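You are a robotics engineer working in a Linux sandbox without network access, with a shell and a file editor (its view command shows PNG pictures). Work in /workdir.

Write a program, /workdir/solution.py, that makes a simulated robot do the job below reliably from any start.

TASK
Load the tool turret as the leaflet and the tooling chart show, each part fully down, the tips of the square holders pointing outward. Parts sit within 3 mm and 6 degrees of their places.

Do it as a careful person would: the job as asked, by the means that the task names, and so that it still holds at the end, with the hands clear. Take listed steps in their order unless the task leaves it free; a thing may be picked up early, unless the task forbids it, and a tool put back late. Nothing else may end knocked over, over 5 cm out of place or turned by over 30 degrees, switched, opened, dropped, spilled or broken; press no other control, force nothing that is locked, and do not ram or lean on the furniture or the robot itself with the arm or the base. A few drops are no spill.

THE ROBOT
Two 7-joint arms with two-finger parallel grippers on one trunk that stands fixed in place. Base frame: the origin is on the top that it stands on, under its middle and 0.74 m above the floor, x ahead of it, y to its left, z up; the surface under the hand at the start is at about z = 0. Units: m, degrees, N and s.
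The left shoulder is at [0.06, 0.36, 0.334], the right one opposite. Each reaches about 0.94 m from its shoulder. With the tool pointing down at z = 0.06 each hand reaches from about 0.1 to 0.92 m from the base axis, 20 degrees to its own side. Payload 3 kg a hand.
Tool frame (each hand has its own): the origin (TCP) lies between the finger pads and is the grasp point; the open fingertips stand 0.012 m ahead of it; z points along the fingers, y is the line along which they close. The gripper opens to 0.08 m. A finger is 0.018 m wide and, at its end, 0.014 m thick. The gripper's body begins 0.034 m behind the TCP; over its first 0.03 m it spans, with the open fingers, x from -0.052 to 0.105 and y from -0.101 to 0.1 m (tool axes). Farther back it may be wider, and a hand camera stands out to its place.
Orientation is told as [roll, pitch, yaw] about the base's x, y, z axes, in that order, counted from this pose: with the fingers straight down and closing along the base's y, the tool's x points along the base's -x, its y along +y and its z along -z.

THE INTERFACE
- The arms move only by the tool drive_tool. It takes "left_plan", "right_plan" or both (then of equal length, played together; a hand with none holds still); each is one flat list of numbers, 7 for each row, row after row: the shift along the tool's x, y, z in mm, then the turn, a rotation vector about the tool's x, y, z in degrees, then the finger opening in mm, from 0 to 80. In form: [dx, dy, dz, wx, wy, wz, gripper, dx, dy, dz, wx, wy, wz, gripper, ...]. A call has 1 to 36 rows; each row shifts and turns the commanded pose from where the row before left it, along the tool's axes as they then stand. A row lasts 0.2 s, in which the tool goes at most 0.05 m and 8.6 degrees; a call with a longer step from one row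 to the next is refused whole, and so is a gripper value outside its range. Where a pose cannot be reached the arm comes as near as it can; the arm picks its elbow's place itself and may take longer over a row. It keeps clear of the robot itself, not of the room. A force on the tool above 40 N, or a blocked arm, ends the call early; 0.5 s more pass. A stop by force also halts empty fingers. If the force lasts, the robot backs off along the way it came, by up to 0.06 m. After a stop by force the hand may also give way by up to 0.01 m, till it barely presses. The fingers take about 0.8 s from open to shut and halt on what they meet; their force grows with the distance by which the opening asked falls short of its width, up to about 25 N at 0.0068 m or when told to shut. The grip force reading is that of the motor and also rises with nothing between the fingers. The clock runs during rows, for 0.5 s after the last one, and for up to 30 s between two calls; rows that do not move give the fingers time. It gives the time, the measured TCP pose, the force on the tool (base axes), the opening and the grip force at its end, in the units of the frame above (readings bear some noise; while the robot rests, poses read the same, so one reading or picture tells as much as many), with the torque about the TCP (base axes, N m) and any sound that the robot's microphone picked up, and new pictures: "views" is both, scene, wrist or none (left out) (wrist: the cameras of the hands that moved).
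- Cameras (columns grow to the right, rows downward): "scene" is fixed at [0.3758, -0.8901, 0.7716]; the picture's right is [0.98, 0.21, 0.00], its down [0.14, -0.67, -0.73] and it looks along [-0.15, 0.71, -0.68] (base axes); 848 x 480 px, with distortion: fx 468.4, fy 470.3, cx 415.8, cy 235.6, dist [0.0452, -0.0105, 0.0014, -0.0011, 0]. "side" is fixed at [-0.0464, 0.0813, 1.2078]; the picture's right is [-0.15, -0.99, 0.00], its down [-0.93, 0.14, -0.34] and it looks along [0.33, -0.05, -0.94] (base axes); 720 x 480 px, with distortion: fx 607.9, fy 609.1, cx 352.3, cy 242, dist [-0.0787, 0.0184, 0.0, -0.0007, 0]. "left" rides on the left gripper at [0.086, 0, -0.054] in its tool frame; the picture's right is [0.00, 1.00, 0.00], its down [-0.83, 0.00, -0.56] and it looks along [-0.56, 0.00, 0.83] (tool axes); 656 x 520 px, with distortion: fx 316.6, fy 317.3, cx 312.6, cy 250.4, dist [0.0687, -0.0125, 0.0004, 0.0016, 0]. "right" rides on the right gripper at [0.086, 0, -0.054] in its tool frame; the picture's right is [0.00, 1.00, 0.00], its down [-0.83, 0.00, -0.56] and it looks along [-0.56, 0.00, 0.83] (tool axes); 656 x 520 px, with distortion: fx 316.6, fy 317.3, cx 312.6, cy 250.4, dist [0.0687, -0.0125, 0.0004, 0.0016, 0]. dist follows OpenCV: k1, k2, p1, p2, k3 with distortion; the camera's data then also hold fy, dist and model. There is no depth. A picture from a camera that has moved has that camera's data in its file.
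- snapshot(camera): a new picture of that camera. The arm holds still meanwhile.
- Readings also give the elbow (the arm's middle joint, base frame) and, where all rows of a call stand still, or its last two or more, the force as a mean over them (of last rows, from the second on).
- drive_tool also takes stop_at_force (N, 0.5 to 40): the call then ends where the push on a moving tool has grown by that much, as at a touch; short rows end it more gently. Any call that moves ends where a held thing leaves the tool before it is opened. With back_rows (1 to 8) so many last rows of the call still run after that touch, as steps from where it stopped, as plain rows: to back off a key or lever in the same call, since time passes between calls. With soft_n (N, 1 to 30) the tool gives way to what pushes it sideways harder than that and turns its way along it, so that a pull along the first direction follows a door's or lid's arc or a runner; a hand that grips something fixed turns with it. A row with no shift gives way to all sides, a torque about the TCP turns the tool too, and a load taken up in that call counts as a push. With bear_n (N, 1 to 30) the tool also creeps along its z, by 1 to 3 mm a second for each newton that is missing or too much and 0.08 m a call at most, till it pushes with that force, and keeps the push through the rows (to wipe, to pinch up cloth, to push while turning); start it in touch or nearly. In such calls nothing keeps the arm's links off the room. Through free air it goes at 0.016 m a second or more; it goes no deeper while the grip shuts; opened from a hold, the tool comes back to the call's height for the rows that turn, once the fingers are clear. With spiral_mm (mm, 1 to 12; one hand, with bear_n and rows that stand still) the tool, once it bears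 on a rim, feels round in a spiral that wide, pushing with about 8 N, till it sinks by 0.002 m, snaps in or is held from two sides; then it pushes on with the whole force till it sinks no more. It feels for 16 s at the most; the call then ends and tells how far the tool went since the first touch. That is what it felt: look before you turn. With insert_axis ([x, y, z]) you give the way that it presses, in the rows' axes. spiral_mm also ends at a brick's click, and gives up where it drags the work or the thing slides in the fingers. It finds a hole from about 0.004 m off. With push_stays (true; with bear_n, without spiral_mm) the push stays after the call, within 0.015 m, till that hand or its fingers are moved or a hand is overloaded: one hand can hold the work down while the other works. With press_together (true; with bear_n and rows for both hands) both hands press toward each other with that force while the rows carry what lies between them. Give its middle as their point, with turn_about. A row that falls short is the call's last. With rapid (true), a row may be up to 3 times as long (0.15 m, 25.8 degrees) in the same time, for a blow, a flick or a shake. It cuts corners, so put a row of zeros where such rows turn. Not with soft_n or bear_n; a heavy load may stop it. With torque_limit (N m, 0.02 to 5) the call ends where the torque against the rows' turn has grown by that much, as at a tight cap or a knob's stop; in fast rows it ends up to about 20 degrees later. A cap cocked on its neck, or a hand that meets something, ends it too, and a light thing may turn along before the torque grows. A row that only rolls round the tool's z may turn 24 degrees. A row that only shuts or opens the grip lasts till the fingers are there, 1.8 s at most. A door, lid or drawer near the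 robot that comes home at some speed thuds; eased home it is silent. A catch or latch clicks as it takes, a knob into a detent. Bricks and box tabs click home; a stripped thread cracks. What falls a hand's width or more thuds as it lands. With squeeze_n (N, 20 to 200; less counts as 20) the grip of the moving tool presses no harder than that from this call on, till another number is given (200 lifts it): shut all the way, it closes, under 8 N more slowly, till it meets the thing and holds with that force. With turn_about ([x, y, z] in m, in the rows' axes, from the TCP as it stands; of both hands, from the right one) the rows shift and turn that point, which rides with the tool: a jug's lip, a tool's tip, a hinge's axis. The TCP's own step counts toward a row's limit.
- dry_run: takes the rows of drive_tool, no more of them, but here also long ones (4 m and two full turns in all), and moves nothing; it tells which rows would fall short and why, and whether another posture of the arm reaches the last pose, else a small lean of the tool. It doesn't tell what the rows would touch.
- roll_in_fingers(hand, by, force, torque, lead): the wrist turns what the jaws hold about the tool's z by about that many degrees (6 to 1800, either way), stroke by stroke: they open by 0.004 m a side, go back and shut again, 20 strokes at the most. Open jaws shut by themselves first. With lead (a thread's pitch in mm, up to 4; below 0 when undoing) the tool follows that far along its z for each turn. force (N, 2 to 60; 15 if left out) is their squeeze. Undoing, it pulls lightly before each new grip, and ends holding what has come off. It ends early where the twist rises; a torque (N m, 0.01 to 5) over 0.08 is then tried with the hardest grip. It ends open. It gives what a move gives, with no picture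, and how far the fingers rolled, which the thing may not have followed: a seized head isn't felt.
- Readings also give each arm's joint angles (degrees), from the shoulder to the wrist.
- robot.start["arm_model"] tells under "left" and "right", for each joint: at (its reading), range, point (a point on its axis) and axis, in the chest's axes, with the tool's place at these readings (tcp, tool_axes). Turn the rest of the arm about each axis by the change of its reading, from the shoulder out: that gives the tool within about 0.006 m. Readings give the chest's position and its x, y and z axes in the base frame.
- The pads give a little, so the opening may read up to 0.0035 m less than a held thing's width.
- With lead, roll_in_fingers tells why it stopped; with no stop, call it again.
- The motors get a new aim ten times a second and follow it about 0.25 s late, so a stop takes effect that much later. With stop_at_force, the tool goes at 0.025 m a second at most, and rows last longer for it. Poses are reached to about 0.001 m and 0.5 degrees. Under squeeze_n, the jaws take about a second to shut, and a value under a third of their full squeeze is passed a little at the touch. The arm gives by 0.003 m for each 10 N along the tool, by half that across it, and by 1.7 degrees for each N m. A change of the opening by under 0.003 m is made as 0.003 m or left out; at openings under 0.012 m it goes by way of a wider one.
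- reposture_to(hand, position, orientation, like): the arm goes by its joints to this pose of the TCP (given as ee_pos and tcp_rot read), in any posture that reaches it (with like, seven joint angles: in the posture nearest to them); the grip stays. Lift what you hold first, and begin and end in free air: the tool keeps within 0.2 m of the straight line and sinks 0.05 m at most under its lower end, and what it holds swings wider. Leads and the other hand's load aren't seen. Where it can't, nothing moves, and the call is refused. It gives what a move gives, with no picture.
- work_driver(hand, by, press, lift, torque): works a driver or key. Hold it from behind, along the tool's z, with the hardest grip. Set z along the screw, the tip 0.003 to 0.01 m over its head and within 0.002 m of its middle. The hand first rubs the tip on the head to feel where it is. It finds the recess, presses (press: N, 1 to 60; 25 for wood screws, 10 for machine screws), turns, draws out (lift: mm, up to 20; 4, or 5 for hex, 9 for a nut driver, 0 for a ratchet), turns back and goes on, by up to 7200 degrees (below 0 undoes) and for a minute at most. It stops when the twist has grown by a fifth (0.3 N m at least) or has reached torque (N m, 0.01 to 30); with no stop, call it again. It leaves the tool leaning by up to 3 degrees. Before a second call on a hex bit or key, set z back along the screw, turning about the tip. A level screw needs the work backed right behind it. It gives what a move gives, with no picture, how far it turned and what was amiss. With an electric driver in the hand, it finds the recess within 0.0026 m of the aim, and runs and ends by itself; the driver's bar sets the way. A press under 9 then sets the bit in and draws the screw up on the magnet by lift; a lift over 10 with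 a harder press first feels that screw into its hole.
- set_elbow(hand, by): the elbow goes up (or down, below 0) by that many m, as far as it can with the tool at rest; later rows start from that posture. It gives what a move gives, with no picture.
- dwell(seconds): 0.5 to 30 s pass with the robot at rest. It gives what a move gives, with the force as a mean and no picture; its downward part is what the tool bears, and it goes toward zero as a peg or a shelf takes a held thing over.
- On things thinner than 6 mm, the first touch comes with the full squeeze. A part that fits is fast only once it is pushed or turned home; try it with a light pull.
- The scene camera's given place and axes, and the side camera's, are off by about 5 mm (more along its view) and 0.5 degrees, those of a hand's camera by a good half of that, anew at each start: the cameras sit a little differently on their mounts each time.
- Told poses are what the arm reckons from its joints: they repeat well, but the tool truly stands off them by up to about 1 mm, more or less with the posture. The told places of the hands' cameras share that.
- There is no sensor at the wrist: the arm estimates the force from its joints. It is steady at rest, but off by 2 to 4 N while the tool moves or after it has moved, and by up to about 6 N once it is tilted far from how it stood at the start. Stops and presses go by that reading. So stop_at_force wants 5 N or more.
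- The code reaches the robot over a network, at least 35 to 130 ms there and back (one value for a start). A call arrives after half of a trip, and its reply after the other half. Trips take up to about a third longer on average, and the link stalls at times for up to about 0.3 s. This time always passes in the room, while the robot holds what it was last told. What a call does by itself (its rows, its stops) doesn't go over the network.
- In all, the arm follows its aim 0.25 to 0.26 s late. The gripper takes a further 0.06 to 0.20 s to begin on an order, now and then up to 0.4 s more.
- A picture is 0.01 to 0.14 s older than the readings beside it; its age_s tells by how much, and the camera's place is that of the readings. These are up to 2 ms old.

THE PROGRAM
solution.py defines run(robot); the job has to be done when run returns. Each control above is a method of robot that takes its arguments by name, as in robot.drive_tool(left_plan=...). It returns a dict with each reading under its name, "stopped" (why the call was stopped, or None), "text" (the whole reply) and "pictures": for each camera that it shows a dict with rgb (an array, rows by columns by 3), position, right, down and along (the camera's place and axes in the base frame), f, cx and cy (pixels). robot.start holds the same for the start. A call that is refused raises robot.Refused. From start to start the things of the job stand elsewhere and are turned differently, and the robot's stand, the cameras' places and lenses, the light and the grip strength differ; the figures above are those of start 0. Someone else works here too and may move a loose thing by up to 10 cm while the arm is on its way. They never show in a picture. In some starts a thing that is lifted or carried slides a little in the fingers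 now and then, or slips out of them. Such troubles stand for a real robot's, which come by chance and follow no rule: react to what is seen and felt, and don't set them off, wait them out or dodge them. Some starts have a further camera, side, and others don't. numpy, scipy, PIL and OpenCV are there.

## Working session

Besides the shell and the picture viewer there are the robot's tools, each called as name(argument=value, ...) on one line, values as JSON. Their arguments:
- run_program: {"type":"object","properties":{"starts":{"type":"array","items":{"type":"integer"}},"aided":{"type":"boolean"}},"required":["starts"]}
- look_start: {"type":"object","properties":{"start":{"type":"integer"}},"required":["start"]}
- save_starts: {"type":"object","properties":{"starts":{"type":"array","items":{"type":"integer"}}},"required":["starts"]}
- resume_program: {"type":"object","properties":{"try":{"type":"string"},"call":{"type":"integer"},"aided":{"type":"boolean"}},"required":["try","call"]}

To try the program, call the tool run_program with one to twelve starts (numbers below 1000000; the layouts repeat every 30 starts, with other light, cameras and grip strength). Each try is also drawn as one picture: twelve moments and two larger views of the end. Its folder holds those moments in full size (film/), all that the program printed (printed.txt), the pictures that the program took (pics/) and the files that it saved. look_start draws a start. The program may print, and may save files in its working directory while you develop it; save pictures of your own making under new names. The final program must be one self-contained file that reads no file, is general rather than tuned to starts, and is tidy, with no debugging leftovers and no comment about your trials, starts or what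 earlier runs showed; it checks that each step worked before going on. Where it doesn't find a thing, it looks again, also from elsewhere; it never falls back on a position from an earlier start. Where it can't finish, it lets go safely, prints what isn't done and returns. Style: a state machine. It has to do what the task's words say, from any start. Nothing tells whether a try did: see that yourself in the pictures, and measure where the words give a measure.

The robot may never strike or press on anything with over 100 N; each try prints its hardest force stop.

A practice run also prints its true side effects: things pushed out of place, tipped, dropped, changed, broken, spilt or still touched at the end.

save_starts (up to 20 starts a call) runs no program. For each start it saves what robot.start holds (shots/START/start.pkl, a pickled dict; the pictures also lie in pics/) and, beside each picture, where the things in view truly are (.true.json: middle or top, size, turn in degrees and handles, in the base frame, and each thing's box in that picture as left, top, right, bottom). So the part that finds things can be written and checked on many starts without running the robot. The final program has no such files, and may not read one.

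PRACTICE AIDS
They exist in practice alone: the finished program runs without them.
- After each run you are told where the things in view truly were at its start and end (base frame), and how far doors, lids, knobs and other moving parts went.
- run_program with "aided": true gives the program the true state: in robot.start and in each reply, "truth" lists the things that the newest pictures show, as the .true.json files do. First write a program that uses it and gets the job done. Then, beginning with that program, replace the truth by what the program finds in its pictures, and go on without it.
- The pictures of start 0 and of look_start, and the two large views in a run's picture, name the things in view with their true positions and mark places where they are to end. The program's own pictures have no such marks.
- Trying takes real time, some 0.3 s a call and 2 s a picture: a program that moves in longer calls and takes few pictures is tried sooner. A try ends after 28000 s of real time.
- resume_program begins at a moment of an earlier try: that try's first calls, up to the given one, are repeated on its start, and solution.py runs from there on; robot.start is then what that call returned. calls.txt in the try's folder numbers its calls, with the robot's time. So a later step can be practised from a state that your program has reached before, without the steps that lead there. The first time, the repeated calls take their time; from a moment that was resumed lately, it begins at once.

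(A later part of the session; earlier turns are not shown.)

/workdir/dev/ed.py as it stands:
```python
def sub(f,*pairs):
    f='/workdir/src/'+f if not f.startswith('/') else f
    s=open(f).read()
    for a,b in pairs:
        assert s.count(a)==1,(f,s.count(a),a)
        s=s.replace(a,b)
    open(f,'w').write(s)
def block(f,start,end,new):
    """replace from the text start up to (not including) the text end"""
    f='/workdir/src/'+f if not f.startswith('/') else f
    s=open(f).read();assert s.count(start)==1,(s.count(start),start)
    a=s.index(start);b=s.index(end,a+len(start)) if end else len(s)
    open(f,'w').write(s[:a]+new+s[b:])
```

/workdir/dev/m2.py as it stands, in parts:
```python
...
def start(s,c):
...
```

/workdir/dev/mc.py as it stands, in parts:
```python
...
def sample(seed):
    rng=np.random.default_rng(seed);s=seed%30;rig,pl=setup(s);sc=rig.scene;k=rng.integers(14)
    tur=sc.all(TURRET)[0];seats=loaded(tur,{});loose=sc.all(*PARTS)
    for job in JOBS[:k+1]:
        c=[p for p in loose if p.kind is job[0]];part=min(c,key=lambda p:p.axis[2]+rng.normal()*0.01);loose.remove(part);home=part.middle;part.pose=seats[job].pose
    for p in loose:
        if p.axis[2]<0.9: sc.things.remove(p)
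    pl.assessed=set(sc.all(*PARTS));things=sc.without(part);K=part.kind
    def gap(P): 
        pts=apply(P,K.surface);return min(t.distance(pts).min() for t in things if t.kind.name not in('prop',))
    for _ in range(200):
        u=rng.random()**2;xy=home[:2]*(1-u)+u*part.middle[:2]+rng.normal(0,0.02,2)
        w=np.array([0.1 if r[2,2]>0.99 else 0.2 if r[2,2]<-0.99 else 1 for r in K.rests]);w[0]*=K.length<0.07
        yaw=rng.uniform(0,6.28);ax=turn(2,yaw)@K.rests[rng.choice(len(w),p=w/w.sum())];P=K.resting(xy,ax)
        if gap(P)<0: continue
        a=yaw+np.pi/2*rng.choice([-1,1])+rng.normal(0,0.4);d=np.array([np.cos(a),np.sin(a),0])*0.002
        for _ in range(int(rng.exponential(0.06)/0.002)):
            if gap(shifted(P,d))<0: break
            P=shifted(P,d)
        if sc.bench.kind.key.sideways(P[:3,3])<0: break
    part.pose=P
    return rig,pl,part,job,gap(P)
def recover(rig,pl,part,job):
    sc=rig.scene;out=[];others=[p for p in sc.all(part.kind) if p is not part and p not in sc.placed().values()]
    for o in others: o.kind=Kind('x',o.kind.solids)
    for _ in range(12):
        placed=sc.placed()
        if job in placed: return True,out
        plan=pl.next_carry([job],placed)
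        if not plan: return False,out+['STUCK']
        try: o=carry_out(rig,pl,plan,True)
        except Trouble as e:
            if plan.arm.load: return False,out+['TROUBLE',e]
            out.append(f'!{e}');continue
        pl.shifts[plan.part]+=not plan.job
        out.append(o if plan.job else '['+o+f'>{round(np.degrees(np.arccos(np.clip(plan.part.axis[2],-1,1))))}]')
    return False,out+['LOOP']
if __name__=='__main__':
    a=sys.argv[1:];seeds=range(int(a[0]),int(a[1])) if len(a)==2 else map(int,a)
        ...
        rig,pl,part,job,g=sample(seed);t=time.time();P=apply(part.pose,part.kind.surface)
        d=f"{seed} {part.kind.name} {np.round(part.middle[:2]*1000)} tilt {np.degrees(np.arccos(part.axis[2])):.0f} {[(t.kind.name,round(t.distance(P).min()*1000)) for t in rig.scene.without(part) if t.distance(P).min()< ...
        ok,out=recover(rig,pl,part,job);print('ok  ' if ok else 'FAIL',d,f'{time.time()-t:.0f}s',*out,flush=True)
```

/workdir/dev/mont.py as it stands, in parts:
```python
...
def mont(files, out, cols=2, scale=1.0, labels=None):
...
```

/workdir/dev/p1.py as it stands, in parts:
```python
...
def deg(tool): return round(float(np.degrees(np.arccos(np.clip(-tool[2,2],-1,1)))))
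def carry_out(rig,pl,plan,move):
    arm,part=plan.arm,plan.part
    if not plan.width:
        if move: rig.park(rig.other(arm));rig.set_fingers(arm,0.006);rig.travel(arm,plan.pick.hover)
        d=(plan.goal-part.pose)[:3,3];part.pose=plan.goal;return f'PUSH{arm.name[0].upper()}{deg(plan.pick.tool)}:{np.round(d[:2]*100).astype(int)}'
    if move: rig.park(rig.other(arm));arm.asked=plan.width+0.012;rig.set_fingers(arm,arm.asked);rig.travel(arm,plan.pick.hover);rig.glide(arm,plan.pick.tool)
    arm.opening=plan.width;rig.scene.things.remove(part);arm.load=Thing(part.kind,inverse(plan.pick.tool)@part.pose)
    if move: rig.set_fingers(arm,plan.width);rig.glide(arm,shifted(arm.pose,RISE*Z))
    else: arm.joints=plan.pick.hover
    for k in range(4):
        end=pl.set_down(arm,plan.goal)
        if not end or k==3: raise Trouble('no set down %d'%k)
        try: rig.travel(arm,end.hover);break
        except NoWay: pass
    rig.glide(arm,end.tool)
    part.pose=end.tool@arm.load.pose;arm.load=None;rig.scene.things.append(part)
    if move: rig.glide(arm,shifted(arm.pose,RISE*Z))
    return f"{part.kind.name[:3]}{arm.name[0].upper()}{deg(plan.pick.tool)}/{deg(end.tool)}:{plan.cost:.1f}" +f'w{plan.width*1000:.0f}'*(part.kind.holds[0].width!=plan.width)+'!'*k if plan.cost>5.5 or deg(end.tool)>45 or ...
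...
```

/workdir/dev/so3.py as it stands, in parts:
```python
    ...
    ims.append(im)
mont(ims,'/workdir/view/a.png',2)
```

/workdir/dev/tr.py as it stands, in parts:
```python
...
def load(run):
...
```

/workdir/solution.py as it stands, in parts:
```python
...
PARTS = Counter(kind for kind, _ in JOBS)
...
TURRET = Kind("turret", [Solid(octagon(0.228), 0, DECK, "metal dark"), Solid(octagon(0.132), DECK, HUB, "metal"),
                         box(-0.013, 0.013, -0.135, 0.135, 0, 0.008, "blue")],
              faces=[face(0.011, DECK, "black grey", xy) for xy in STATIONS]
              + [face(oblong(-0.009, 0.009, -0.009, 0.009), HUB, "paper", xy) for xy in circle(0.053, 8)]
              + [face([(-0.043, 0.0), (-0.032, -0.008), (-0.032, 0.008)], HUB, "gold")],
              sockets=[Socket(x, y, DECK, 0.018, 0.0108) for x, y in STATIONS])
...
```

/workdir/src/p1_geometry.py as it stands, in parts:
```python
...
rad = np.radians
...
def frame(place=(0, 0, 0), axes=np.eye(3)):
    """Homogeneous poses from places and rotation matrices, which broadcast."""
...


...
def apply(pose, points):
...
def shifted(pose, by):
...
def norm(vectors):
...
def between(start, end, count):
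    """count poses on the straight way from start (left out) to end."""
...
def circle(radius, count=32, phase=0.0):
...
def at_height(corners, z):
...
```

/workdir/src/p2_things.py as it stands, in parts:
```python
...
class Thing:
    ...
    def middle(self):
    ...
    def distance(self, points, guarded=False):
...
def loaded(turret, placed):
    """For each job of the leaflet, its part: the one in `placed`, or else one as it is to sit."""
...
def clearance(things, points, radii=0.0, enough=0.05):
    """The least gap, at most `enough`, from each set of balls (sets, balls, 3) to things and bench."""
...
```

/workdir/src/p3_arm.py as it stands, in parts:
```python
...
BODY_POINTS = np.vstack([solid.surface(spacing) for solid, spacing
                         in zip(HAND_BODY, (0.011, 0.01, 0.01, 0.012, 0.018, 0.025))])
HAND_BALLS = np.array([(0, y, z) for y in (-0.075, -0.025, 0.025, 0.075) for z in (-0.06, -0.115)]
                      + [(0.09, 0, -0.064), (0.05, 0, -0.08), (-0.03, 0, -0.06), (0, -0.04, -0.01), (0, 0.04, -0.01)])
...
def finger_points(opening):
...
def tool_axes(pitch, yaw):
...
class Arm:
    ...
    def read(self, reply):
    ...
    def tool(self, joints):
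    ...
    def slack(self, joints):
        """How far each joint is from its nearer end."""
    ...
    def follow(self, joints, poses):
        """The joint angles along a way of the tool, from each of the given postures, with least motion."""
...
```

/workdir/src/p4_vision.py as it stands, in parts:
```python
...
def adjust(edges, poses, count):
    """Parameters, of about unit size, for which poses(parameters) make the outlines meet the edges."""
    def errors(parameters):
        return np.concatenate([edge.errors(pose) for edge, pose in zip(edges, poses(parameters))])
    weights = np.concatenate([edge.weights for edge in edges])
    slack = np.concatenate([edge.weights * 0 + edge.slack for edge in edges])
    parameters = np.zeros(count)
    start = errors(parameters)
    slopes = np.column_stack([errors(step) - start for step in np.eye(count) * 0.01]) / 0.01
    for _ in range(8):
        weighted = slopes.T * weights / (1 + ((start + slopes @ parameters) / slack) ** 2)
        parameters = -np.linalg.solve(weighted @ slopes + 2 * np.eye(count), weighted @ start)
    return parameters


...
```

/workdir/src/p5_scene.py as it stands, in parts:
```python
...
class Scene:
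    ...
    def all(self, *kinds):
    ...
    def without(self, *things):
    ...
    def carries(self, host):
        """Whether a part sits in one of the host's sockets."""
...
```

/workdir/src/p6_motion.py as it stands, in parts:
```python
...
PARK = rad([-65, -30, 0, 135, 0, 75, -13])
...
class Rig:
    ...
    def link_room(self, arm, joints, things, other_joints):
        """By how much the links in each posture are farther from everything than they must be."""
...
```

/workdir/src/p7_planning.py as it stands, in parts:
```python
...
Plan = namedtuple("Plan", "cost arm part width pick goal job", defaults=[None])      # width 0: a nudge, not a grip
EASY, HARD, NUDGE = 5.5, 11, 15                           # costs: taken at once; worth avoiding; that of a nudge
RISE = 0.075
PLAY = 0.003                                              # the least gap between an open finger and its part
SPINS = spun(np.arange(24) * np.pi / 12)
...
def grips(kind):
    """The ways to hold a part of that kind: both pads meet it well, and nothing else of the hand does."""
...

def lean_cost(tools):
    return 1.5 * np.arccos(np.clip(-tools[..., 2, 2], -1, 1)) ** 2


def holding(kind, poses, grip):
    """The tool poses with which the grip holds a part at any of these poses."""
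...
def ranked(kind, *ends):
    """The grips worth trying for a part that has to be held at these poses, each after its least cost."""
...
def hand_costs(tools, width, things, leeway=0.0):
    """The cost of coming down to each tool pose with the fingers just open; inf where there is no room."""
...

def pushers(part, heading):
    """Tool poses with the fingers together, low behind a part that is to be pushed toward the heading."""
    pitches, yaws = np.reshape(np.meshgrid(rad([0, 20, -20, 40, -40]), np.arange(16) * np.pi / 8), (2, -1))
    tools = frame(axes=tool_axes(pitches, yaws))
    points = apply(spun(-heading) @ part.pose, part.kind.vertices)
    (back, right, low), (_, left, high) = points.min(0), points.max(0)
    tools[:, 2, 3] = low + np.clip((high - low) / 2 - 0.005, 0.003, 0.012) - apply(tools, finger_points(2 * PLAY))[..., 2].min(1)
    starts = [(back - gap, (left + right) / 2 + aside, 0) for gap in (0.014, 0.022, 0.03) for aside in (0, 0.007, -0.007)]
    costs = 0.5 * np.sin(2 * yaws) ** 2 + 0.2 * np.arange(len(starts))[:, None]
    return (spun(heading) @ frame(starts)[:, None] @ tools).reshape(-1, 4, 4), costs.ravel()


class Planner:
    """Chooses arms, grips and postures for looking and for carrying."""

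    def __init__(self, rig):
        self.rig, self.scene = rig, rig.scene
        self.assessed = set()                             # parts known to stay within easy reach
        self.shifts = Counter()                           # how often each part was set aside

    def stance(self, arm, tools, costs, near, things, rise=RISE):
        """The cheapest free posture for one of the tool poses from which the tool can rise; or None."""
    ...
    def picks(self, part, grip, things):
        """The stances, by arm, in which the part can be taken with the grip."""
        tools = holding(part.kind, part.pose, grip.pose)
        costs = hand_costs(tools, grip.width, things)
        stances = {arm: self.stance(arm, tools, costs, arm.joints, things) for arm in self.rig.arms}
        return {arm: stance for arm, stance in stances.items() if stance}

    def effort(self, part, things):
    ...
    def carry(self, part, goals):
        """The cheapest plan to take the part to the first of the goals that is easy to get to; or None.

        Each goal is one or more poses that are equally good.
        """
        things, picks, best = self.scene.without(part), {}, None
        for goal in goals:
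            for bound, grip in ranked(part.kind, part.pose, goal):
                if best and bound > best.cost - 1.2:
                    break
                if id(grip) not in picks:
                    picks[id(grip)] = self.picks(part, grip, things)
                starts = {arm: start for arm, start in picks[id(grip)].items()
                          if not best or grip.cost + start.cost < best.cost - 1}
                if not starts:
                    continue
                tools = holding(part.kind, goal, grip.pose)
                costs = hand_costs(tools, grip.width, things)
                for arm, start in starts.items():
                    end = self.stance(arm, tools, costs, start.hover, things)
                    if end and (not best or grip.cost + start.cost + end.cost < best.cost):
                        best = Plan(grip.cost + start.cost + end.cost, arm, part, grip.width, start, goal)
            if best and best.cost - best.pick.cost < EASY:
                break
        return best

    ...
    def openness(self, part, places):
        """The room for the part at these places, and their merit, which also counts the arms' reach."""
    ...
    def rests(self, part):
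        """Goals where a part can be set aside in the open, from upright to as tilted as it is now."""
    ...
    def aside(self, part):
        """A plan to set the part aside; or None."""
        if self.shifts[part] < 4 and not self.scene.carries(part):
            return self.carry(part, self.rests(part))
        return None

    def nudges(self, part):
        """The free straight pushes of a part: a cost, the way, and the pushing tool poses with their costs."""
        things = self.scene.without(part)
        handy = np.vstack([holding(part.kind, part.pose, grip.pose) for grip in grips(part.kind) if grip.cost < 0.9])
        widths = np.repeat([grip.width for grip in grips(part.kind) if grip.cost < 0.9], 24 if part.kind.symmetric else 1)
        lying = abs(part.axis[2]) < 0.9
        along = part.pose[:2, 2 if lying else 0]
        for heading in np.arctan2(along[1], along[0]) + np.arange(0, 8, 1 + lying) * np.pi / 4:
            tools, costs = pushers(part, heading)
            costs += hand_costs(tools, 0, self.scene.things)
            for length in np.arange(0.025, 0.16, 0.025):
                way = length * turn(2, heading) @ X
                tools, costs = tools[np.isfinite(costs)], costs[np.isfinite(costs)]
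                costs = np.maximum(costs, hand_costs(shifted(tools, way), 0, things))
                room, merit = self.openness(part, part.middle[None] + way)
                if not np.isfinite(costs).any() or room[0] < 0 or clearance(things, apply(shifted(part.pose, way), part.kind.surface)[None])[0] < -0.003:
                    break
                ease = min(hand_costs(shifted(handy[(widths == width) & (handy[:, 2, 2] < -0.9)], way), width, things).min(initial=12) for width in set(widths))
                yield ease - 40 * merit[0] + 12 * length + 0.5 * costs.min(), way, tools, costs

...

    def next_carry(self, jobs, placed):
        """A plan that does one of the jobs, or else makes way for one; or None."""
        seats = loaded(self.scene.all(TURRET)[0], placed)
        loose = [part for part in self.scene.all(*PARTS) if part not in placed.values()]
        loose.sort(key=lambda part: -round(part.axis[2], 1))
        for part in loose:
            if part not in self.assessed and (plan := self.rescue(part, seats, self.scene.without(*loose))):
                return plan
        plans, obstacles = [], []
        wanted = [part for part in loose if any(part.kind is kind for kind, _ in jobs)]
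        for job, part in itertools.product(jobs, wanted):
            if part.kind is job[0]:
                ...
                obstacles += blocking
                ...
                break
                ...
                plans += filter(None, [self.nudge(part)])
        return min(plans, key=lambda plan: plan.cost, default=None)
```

```bash
cd /workdir/dev; cat > top.py <<'E'
from mc import *
from mont import mont
def top(sc,part,label='',half=0.2,px=320,tool=None):
    im=np.full((px,px,3),235,np.uint8);c=part.middle[:2]
    def uv(P): return np.c_[px/2-(P[:,1]-c[1])/half*px/2,px/2-(P[:,0]-c[0])/half*px/2].astype(np.int32)
    items=[(apply(t.pose,s.vertices),t,s in t.kind.guards) for t in sc.things for s in t.kind.solids+t.kind.guards]
    for P,t,g in sorted(items,key=lambda i:i[0][:,2].max()):
        h=cv2.convexHull(uv(P));z=P[:,2].max()
        if t.kind.name not in('prop',) and not g and z<0.5: cv2.fillConvexPoly(im,h,(0,0,255) if t is part else (0,150,0) if t.kind in PARTS else (int(max(220-z*1500,60)),)*3)
        cv2.polylines(im,[h],True,(0,0,0))
    cv2.putText(im,label,(4,14),0,0.45,(200,0,0));cv2.rectangle(im,(0,0),(px-1,px-1),(0,0,0));return im
if __name__=='__main__':
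    ims=[]
    for seed in map(int,sys.argv[1:]):
        rig,pl,part,job,g=sample(seed);ims.append(top(rig.scene,part,f'{seed} {part.kind.name} {np.round(part.middle[:2]*1000)}'))
    mont(ims,'/workdir/view/a.png',5)
E
python top.py 3 5 20 22 25 108 121 122 126 135 136 153 161 164 165
```

```text
(no output)
```

View /workdir/view/a.png

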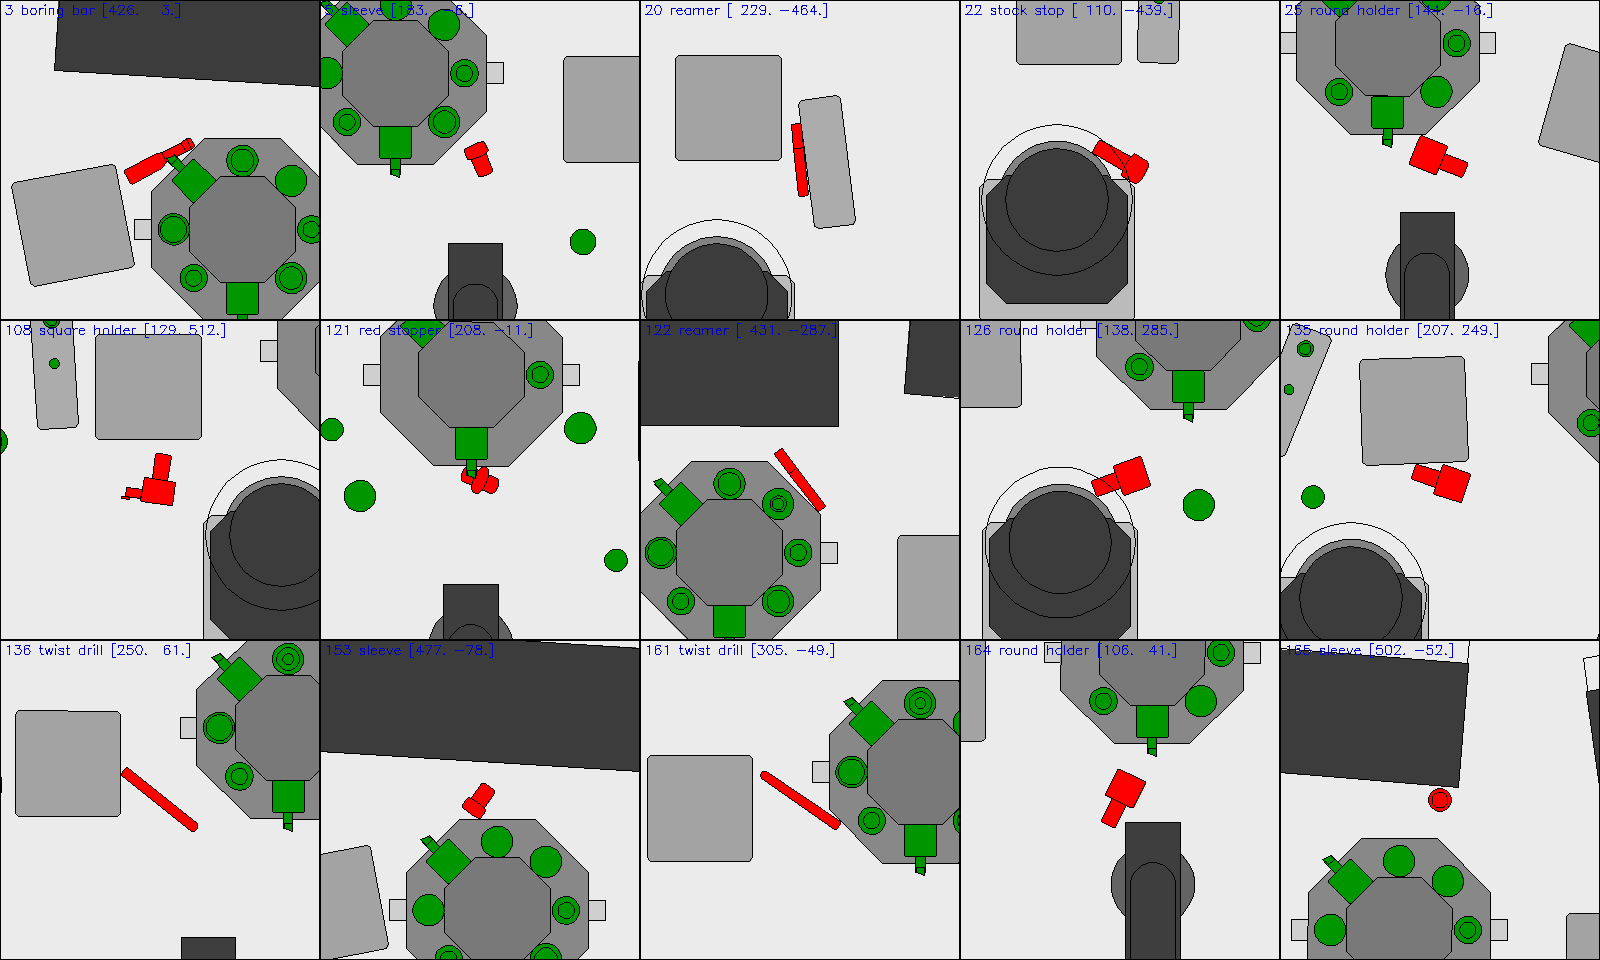

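```bash
cd /workdir; python - <<'E'
import sys; sys.path.insert(0,'dev')
from ed import *
block('p7_planning.py','def pushers(part, heading)','class Planner:','''def pushers(part, way):
    """Tool poses with the fingers together, low behind a part that is to be pushed that way; and their costs."""
    pitches, yaws = np.reshape(np.meshgrid(rad([0, 20, -20, 42, -42]), np.arange(12) * np.pi / 6), (2, -1))
    tools = frame(axes=tool_axes(pitches, yaws + np.arctan2(way[1], way[0])))
    tools = shifted(tools, -0.006 * tools[:, :3, 2])
    heights = apply(part.pose, part.kind.vertices)[:, 2]
    tips = heights.min() + np.clip(np.ptp(heights) / 2 - 0.005, 0.003, 0.012)
    tools[:, 2, 3] += tips - apply(tools, finger_points(2 * PLAY))[..., 2].min(1)
    starts, costs = [], []
    for aside in np.array([0, 0.25, -0.25, 0.6, -0.6]) * part.kind.size:
        line = part.middle + aside * np.cross(Z, way) - np.arange(0.09, 0, -0.002)[:, None] * way
        gaps = part.distance(line)
        for gap in (0.014, 0.021) if gaps.min() < 0.006 else ():
            starts.append(line[np.argmax(gaps < gap)] * (1, 1, 0))
            costs.append(0.5 * np.sin(2 * yaws) ** 2 + 4 * abs(aside) / part.kind.size)
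    return shifted(tools, np.array(starts)[:, None]).reshape(-1, 4, 4), np.ravel(costs)


''')
block('p7_planning.py','    def nudges(self, part):','    def next_carry','''    def outlook(self, part, way):
        """What it would cost to get at the part after a push, and whether there is room for it."""
        things, pose = self.scene.without(part), shifted(part.pose, way)
        room, merit = self.openness(part, part.middle[None] + way)
        if room[0] < 0.005 or clearance(things, apply(pose, part.kind.surface)[None])[0] < -0.008:
            return np.inf
        handy = defaultdict(list)
        for grip in (grip for grip in grips(part.kind) if grip.cost < 0.9):
            handy[grip.width] += [tool for tool in holding(part.kind, pose, grip.pose) if tool[2, 2] < -0.95]
        ease = min([12] + [hand_costs(np.array(tools), width, things).min() for width, tools in handy.items() if tools])
        return ease - 60 * merit[0] + 12 * norm(way) + sum(3 for place in self.nudged if norm(place - part.middle - way) < 0.02)

    def nudge(self, part):
        """A plan to push a part that is hard to grip toward the open; or None."""
        things, options = self.scene.without(part), []
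        for way in at_height(circle(1, 16, self.scene.chance.random()), 0):
            outlooks = itertools.takewhile(np.isfinite, (self.outlook(part, steps * STRIDE * way) for steps in range(1, 7)))
            options += [(outlook, tuple(way), steps) for steps, outlook in enumerate(outlooks, 1)]

        @functools.cache
        def hands(way, steps):
            tools, costs = hands(way, steps - 1) if steps else pushers(part, np.array(way))
            costs = np.maximum(costs, hand_costs(shifted(tools, steps * STRIDE * np.array(way)), 0, things + [part] * (not steps))
                               + (0 if steps else costs))
            return tools[np.isfinite(costs)], costs[np.isfinite(costs)]

        for _, way, steps in sorted(options):
            plans, push = [], steps * STRIDE * np.array(way)
            for arm in self.rig.arms:
                if start := self.stance(arm, *hands(way, steps), arm.joints, things):
                    path = arm.follow(start.hover, [start.tool, *between(start.tool, shifted(start.tool, push), 6)])
                    if arm.slack(path).min() > rad(2) and self.rig.link_room(arm, path, things, PARK).min() > 0:
                        plans.append(Plan(NUDGE, arm, part, 0, start, push))
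            if plans:
                return min(plans, key=lambda plan: plan.pick.cost)
        return None

''')
sub('p7_planning.py',('RISE = 0.075\n','RISE, STRIDE = 0.075, 0.025\n'),
('''        self.shifts = Counter() ''','''        self.nudged = []                                  # places from which a part was pushed away
        self.shifts = Counter() '''))
s=open('dev/p1.py').read()
s=s.replace("d=(plan.goal-part.pose)[:3,3];part.pose=plan.goal;","d=plan.goal;pl.nudged.append(part.middle);part.pose=shifted(part.pose,d);pl.shifts[part]-=1;")
open('dev/p1.py','w').write(s)
s=open('dev/mc.py').read()
s=s.replace('range(12)','range(8)')
open('dev/mc.py','w').write(s)
E
cd dev; export OMP_NUM_THREADS=1 OPENBLAS_NUM_THREADS=1; (timeout 500 python mc.py 3 5 20 22 25 108 121 122 > /tmp/mc_c.txt 2>&1 &); timeout 500 python mc.py 126 135 136 153 161 164 165 > /tmp/mc_d.txt 2>&1; sleep 20; cat /tmp/mc_c.txt /tmp/mc_d.txt | cut -c1-290
```

```text
FAIL 3 boring bar [426.   3.] tilt 90 [('turret', 1), ('holder stand', 10), ('square holder', 30)] 5s STUCK
FAIL 5 sleeve [183.  -6.] tilt 81 [('turret', 14), ('round holder', 34)] 32s [PUSHL20:[-5  1]>81] [PUSHR0:[-2  2]>81] STUCK
FAIL 20 reamer [ 229. -464.] tilt 90 [('holder stand', 12), ('tool stand', 0)] 3s STUCK
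FAIL 22 stock stop [ 110. -439.] tilt 83 [("arm's foot", 0)] 6s STUCK
FAIL 25 round holder [144. -16.] tilt 90 [('turret', 1), ('square holder', 33)] 25s [PUSHL0:[-2  1]>90] STUCK
ok   108 square holder [129. 512.] tilt 90 [('holder stand', 17)] 41s [rou>0] [PUSHL42:[-2 -1]>90] [PUSHL20:[0 7]>90] [squL60/30:9.2>0] squL30/30:6.3
ok   121 red stopper [208. -11.] tilt 70 [('turret', 0), ('square holder', 22)] 17s [PUSHR20:[ 1 -7]>70] redL17/60:8.6
FAIL 122 reamer [ 431. -287.] tilt 90 [('turret', 1), ('leaflet', 25), ('round holder', 29), ('prop', 32)] 12s [PUSHR20:[2 1]>90] STUCK
FAIL 126 round holder [138. 285.] tilt 90 [("arm's foot", 1)] 6s STUCK
ok   135 round holder [207. 249.] tilt 90 [('holder stand', 1)] 29s [sle>0] [PUSHR20:[ 0 -7]>90] [rouR33/60:7.3>0] rou
ok   136 twist drill [250.  61.] tilt 90 [('holder stand', 0)] 10s [PUSHL0:[-10  -2]>90] [twiL0/0:7.4>90] twiL30/60:5.8
FAIL 153 sleeve [477. -78.] tilt 81 [('turret', 1), ('leaflet', 25), ('round holder', 27), ('prop', 32)] 22s [PUSHR20:[ 1 -2]>81] [PUSHR20:[ 1 -2]>81] STUCK
ok   161 twist drill [305. -49.] tilt 90 [('turret', 1), ('holder stand', 8), ('red stopper', 39)] 14s [PUSHL0:[-15  -3]>90] [twiL0/0:8.1>90] twiL30/60:6.2
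FAIL 164 round holder [106.  41.] tilt 90 [('camera mast', 33), ('turret', 31)] 29s [PUSHR0:[-1 -2]>90] STUCK
FAIL 165 sleeve [502. -52.] tilt 180 [('turret', 35), ('leaflet', 3), ('prop', 10)] 19s STUCK
```

```bash
cd /workdir/dev; cat > dr.py <<'E'
import sys,glob,pickle,numpy as np
for p in sorted(glob.glob('/workdir/runs/*/rec.pkl')):
    run=p.split('/')[-2]
    if len(sys.argv)>1 and not any(run.startswith(a) for a in sys.argv[1:]): continue
    if run<'011': continue
    L=pickle.load(open(p,'rb'));grip=None;n=0;ev=[]
    for i,(name,kw,r,*_) in enumerate(L):
        if isinstance(r,str) or name=='snapshot': continue
        for h in('left','right'):
            if kw.get(h+'_plan') and len(kw[h+'_plan'])==7 and kw[h+'_plan'][6]==0: grip=(r['clock'],r[h+'_ee_pos'],h);n+=1
        if r.get('stopped') and 'left the tool' in r['stopped']:
            ev.append(f"  call {i} {name} grip#{n} {r['clock']-grip[0]:.1f}s after grip at {grip[1]} now {r[grip[2]+'_ee_pos']}")
    print(run,len(L),'grips',n,*ev,sep='\n' if ev else ' ') if not ev else print(run,len(L),'grips',n,'\n'+'\n'.join(ev))
E
python dr.py
```

```text
011_start0 1198 grips 105
011_start2 534 grips 57
013_start1 578 grips 3
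013_start3 464 grips 39
013_start5 474 grips 49 
  call 327 reposture_to grip#33 3.5s after grip at [0.0817, -0.1355, 0.0595] now [0.0814, -0.1354, 0.1956]
013_start6 953 grips 0
013_start7 477 grips 56
013_start9 485 grips 50 
  call 159 drive_tool grip#14 1.2s after grip at [0.4225, -0.5197, 0.0523] now [0.4224, -0.5203, 0.0987]
  call 308 drive_tool grip#34 1.4s after grip at [0.1992, 0.3858, 0.0429] now [0.1988, 0.3861, 0.0949]
014_start0 112 grips 0
014_start3 118 grips 0
016_start13 304 grips 30
016_start22 223 grips 22
016_start23 145 grips 9
016_start3 148 grips 6
016_start4 360 grips 11
016_start8 351 grips 22 
  call 198 reposture_to grip#19 3.2s after grip at [0.1743, -0.1813, 0.0573] now [0.1984, -0.1747, 0.1388]
```

```bash
cd /workdir; python - <<'E'
import sys; sys.path.insert(0,'dev')
from ed import *
sub('p7_planning.py',
('''        """A plan to set the part aside; or None."""
        if self.shifts[part] < 4 and not self.scene.carries(part):
            return self.carry(part, self.rests(part))
        return None
''','''        """A plan to set the part aside, as upright as it fairly can be; or None."""
        plans = []
        if self.shifts[part] < 4 and not self.scene.carries(part):
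            for _, goals in itertools.groupby(self.rests(part), lambda goal: round(goal[0, 2, 2], 1)):
                plans += filter(None, [self.carry(part, goals)])
                if plans and plans[-1].cost - plans[-1].pick.cost < 7.5:
                    return plans[-1]
        return cheapest(plans)
'''),
('''        return min(plans, key=lambda plan: plan.cost, default=None)''','''        return cheapest(plans)'''),
('''def lean_cost(tools):''','''def cheapest(options):
    return min(filter(None, options), key=lambda option: option.cost, default=None)


def lean_cost(tools):'''),
('''        things, picks, best = self.scene.without(part), {}, None
''','''        things, picks, best = self.scene.without(part), self.known_picks[part], None
'''),
('''        self.nudged = []  ''','''        self.known_picks = defaultdict(dict)              # by part and grip, while the scene stays as it is
        self.failed = []                                  # tool poses at which a grip went wrong
        self.nudged = []  '''),
('''        costs = hand_costs(tools, grip.width, things)
        stances =''','''        costs = hand_costs(tools, grip.width, things)
        for tool in self.failed:
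            costs += 4 * (norm(apply(tools, HAND_BALLS) - apply(tool, HAND_BALLS)).max(1) < 0.02)
        stances ='''),
('''        seats = loaded(self.scene.all(TURRET)[0], placed)
''','''        self.known_picks.clear()
        seats = loaded(self.scene.all(TURRET)[0], placed)
'''))
s=open('dev/mc.py').read()
s=s.replace('rng.random()**2','rng.random()**4').replace('exponential(0.06)','exponential(0.04)')
open('dev/mc.py','w').write(s)
E
cd dev; export OMP_NUM_THREADS=1 OPENBLAS_NUM_THREADS=1; (timeout 1500 python mc.py 200 280 > /tmp/mc_a.txt 2>&1 &); timeout 1500 python mc.py 280 360 > /tmp/mc_b.txt 2>&1; sleep 30;  cat /tmp/mc_a.txt /tmp/mc_b.txt | cut -c1-4 | sort | uniq -c; grep -h -v '^ok' /tmp/mc_a.txt /tmp/mc_b.txt | cut -c1-250
```

```text
Still running in the background as job /tmp/bash_jobs.1000/75981d05fb0c (pid 6487).
```

```bash
sleep 45; cd /workdir/dev; cat /tmp/mc_a.txt /tmp/mc_b.txt | cut -c1-4 | sort | uniq -c; grep -h -v '^ok' /tmp/mc_a.txt /tmp/mc_b.txt | cut -c1-250; grep -c PUSH /tmp/mc_a.txt /tmp/mc_b.txt; python top.py $(grep -h '^FAIL' /tmp/mc_a.txt /tmp/mc_b.txt | cut -d' ' -f2 | head -20)
```

```text
     12 FAIL
    139 ok  
      1 sol:
FAIL 206 round holder [ 222. -290.] tilt 90 [('turret', 6), ('round holder', 26), ('sleeve', 1)] 9s STUCK
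sol:1181: UserWarning: Gimbal lock detected. Setting third angle to zero since it is not possible to uniquely determine all angles.
FAIL 218 sleeve [ 432. -338.] tilt 180 [('tool stand', 28)] 158s [sleR0/0:1.8w20>180] [sleL0/0:2.0w20>180] [sleL30/30:3.1w20>180] [sleL30/30:3.5w20>180] [PUSHL0:[-2 -2]>180] [PUSHL0:[-2  0]>180] [PUSHL20:[ 2 -2]>180] [PUSHL0:[-4  3]>180] LOOP
FAIL 231 red stopper [218. 271.] tilt 90 [('turret', 0)] 22s [sto>0] [PUSHR0:[-2 -2]>90] STUCK
FAIL 233 square holder [144.  79.] tilt 90 [('turret', 14)] 33s [rou>0] [PUSHR20:[-2  0]>90] [PUSHR20:[-2 -1]>90] [PUSHR0:[-2  1]>90] !no free way for the right arm [PUSHR20:[ 3 -4]>90] [PUSHR0:[ 1 -2]>90] STUCK
FAIL 245 twist drill [285. 295.] tilt 90 [('turret', 38), ('holder stand', 1)] 33s [PUSHL20:[-1 -2]>90] [PUSHR0:[-11  -6]>90] [PUSHR0:[-2 -1]>90] [PUSHR20:[1 2]>90] [PUSHR20:[2 0]>90] [PUSHR0:[-2  2]>90] [PUSHR20:[2 0]>90] [PUSHR0:[-2  2]>90] LOOP
FAIL 254 round holder [116.  16.] tilt 90 [('camera mast', 30), ('turret', 21), ('square holder', 40)] 14s [PUSHR0:[-1 -2]>90] STUCK
FAIL 268 sleeve [101. 658.] tilt 180 [] 66s [sleL15/15:2.2w20>180] [sleL15/15:1.4w20>180] [sleL15/15:1.4w20>180] [sleL15/15:1.4w20>180] [PUSHL20:[-2 -1]>180] [PUSHL20:[5 2]>180] [PUSHL0:[2 0]>180] [PUSHL0:[ 2 -1]>180] LOOP
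FAIL 315 sleeve [175. 381.] tilt 81 [("arm's foot", 23)] 6s STUCK
FAIL 316 square holder [ 140. -219.] tilt 90 [] 46s [rou>0] [red>0] [PUSHL20:[-4  6]>90] [squ>90] [squ>90] [squ>90] [squL15/75:9.0>0] squ LOOP
FAIL 331 square holder [168. 285.] tilt 90 [("arm's foot", 29), ('holder stand', 35)] 17s [PUSHR20:[1 2]>90] [PUSHR20:[2 2]>90] [PUSHR20:[0 2]>90] STUCK
FAIL 351 sleeve [217. 641.] tilt 180 [] 63s [sleL15/15:2.0w20>180] [sleL15/15:1.5w20>180] [sleL15/15:1.5w20>180] [sleL15/15:1.6w20>180] [PUSHL20:[-2 -1]>180] [PUSHL20:[-2  1]>180] [PUSHL20:[-2  1]>180] [PUSHL20:[ 0 -2]>180] LOOP
FAIL 355 round holder [ 86. -16.] tilt 90 [('camera mast', 0)] 15s [PUSHL20:[0 2]>90] STUCK
/tmp/mc_a.txt:20
/tmp/mc_b.txt:12
```

View /workdir/view/a.png

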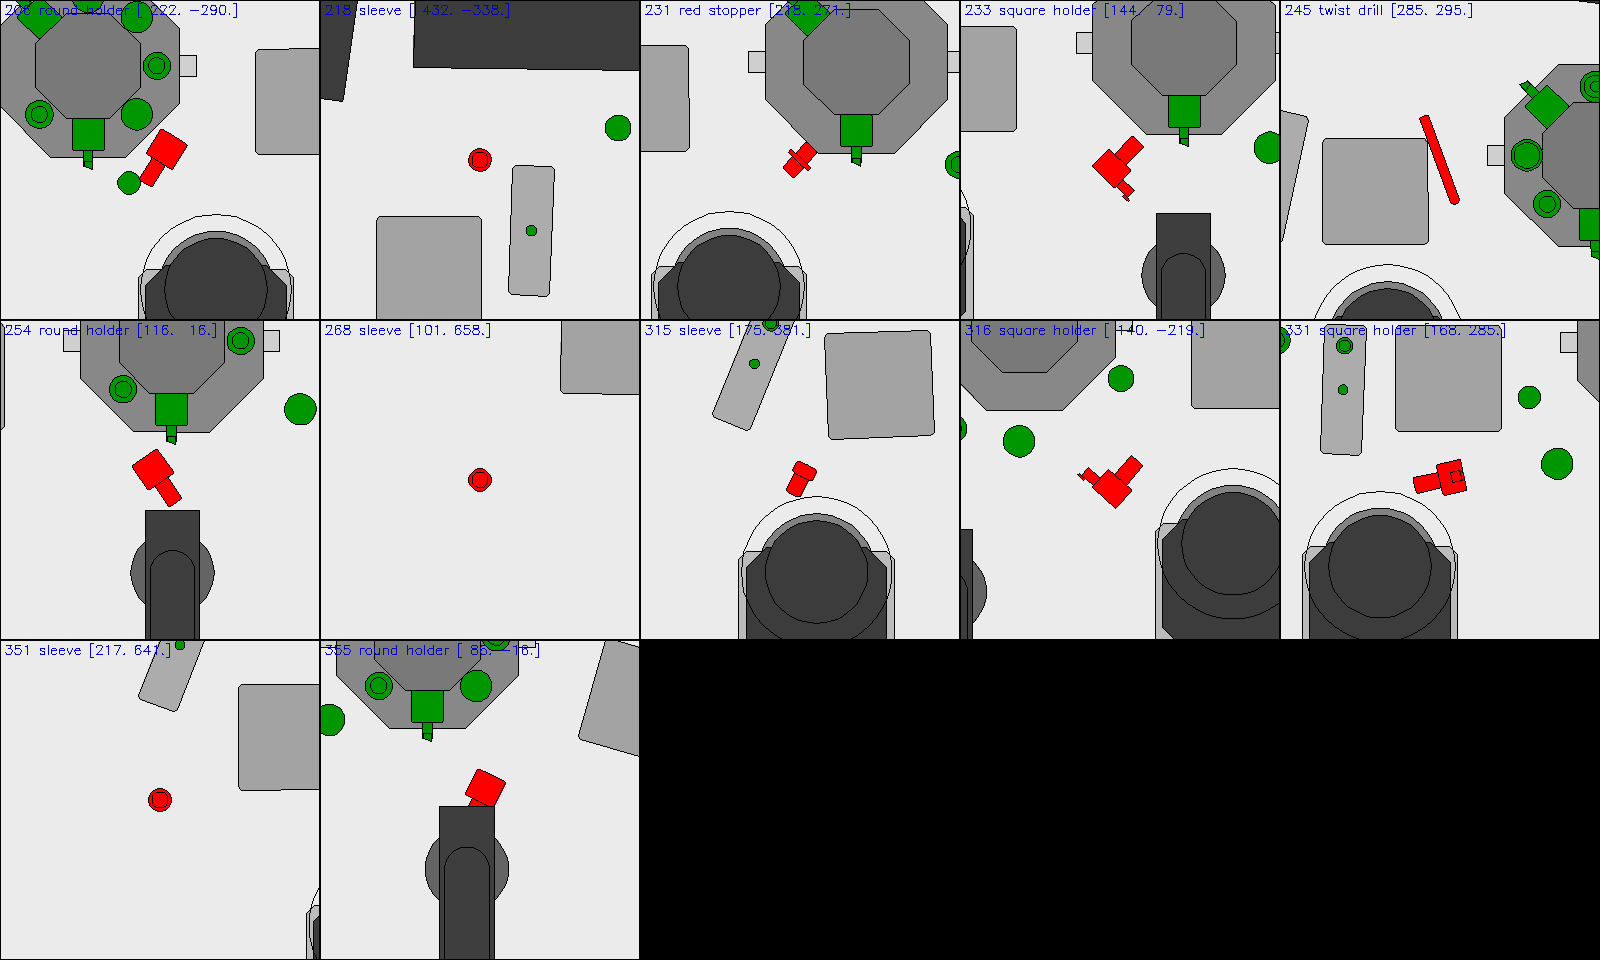

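```bash
cd /workdir/dev; cat > t3.py <<'E'
from mc import *
rig,pl,part,job,g=sample(268)
for key,goals in itertools.groupby(pl.rests(part),lambda g: round(g[0,2,2],1)):
    goals=list(goals);t=time.time();p=pl.carry(part,goals);print(key,len(goals),p and (p.cost,p.pick.cost,deg(p.pick.tool),p.width),time.time()-t)
    if key==0.2:
        things=rig.scene.without(part)
        for b,g in ranked(part.kind,part.pose,goals[0])[:14]:
            T=holding(part.kind,goals[0],g.pose);T=T[T[:,2,2]<0.05];T0=holding(part.kind,part.pose,g.pose)
            fg=clearance(things,apply(T,finger_points(g.width+0.006)));bg=clearance(things,apply(T,BODY_POINTS));k=np.minimum(fg,bg).argmax()
            print(round(b,1),g.width,np.round(g.pose[:3,3]*1000),deg(T0[0]),deg(T[k]),round(fg[k]*1000,1),round(bg[k]*1000,1),hand_costs(T0,g.width,things).min(),list(pl.picks(part,g,things)))
E
python t3.py; grep -h 'squ>90\] \[squ>90\|sto.*>180\|rou.*>180' /tmp/mc_a.txt /tmp/mc_b.txt | cut -c1-250; grep -h 'tilt 180' /tmp/mc_a.txt /tmp/mc_b.txt | grep -v sleeve | cut -c1-200
```

```text
1.0 16 None 0.16527009010314941
0.2 5 (np.float64(26.765393057642658), np.float64(12.852078370792336), 45, 0.02) 5.143988609313965
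2.3 0.028 [-2.  0. 35.] 45 54 3.0 -34.9 inf []
2.3 0.028 [ 2.  0. 35.] 45 54 3.0 -0.3 inf []
2.3 0.02 [-2.  0.  6.] 45 54 -1.6 -39.5 1.0647299150954543 [<p1.Arm object at 0x7f469742c2d0>]
2.3 0.02 [2. 0. 6.] 45 54 -1.6 -4.9 inf []
2.3 0.028 [-3.  0. 36.] 60 39 2.9 -8.0 inf []
2.3 0.028 [ 3.  0. 36.] 60 39 2.9 18.0 inf []
2.3 0.02 [-3.  0.  7.] 60 39 -1.7 -12.6 3.3137653431623546 [<p1.Arm object at 0x7f469742c2d0>]
2.3 0.02 [3. 0. 7.] 60 39 -1.7 13.4 inf []
2.5 0.02 [-2.  0. -0.] 45 54 -2.5 -40.4 1.0205167348235449 [<p1.Arm object at 0x7f469742c2d0>]
2.5 0.02 [ 2.  0. -0.] 45 54 -2.5 -5.8 12.181511874835556 [<p1.Arm object at 0x7f469742c2d0>]
2.6 0.02 [-1.  0.  5.] 30 78 -17.7 -65.4 0.5064748389334737 [<p1.Arm object at 0x7f469742c2d0>]
2.6 0.02 [1. 0. 5.] 30 69 -0.7 -22.0 0.575658847808179 [<p1.Arm object at 0x7f469742c2d0>]
2.6 0.028 [-3.  0. 40.] 60 39 3.5 -7.5 inf []
2.6 0.028 [ 3.  0. 40.] 60 39 3.5 18.5 inf []
-1.0 5 (np.float64(2.1549623421107), np.float64(1.4600272041555207), 15, 0.02) 0.09844040870666504
ok   210 red stopper [180. -80.] tilt 180 [('turret', 39), ('holder stand', 35)] 21s [red>180] [red>90] redL30/60:9.5
ok   258 round holder [406. 325.] tilt 180 [('turret', 1), ('leaflet', 29), ('square holder', 14), ('prop', 36)] 10s [rouL15/15:2.5w20>180] [rouL45/45:3.9w20>90] rouL15/75:6.8
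ok   311 round holder [ 456. -126.] tilt 180 [('turret', 1), ('leaflet', 36), ('square holder', 15)] 17s [rouL15/15:2.6w20>180] [rouL45/45:3.7w20>90] rouR15/75:10.0
FAIL 316 square holder [ 140. -219.] tilt 90 [] 46s [rou>0] [red>0] [PUSHL20:[-4  6]>90] [squ>90] [squ>90] [squ>90] [squL15/75:9.0>0] squ LOOP
ok   203 round holder [119. -93.] tilt 180 [] 13s [rouL45/45:5.0w20>90] rouL30/60:5.5
ok   210 red stopper [180. -80.] tilt 180 [('turret', 39), ('holder stand', 35)] 21s [red>180] [red>90] redL30/60:9.5
ok   234 round holder [407.  81.] tilt 180 [('turret', 37), ('holder stand', 35)] 12s [rouL45/45:4.1w20>90] rouL45/45:8.6
ok   248 round holder [132. 108.] tilt 180 [] 15s [rouL60/33:9.1w20>90] rouR30/60:8.0
ok   258 round holder [406. 325.] tilt 180 [('turret', 1), ('leaflet', 29), ('square holder', 14), ('prop', 36)] 10s [rouL15/15:2.5w20>180] [rouL45/45:3.9w20>90] rouL15/75:6.8
ok   298 round holder [245.  87.] tilt 180 [('turret', 14), ('round holder', 31), ('round holder', 11)] 12s [rouL60/30:5.1w20>90] rouL45/45:5.5
ok   304 stock stop [ 224. -145.] tilt 180 [] 35s !no free way for the left arm [stoR45/52:10.2w20>83] sto
ok   311 round holder [ 456. -126.] tilt 180 [('turret', 1), ('leaflet', 36), ('square holder', 15)] 17s [rouL15/15:2.6w20>180] [rouL45/45:3.7w20>90] rouR15/75:10.0
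ok   333 round holder [ 454. -552.] tilt 180 [('tool stand', 24)] 8s [rouR45/45:3.9w20>90] rouR47/45:7.0
ok   346 round holder [315.  78.] tilt 180 [('turret', 23), ('holder stand', 12)] 10s [rouL45/45:4.2w20>90] rouL45/45:5.6
ok   350 round holder [432.  77.] tilt 180 [('round holder', 16)] 9s [rouL45/45:4.4w20>90] rou
```

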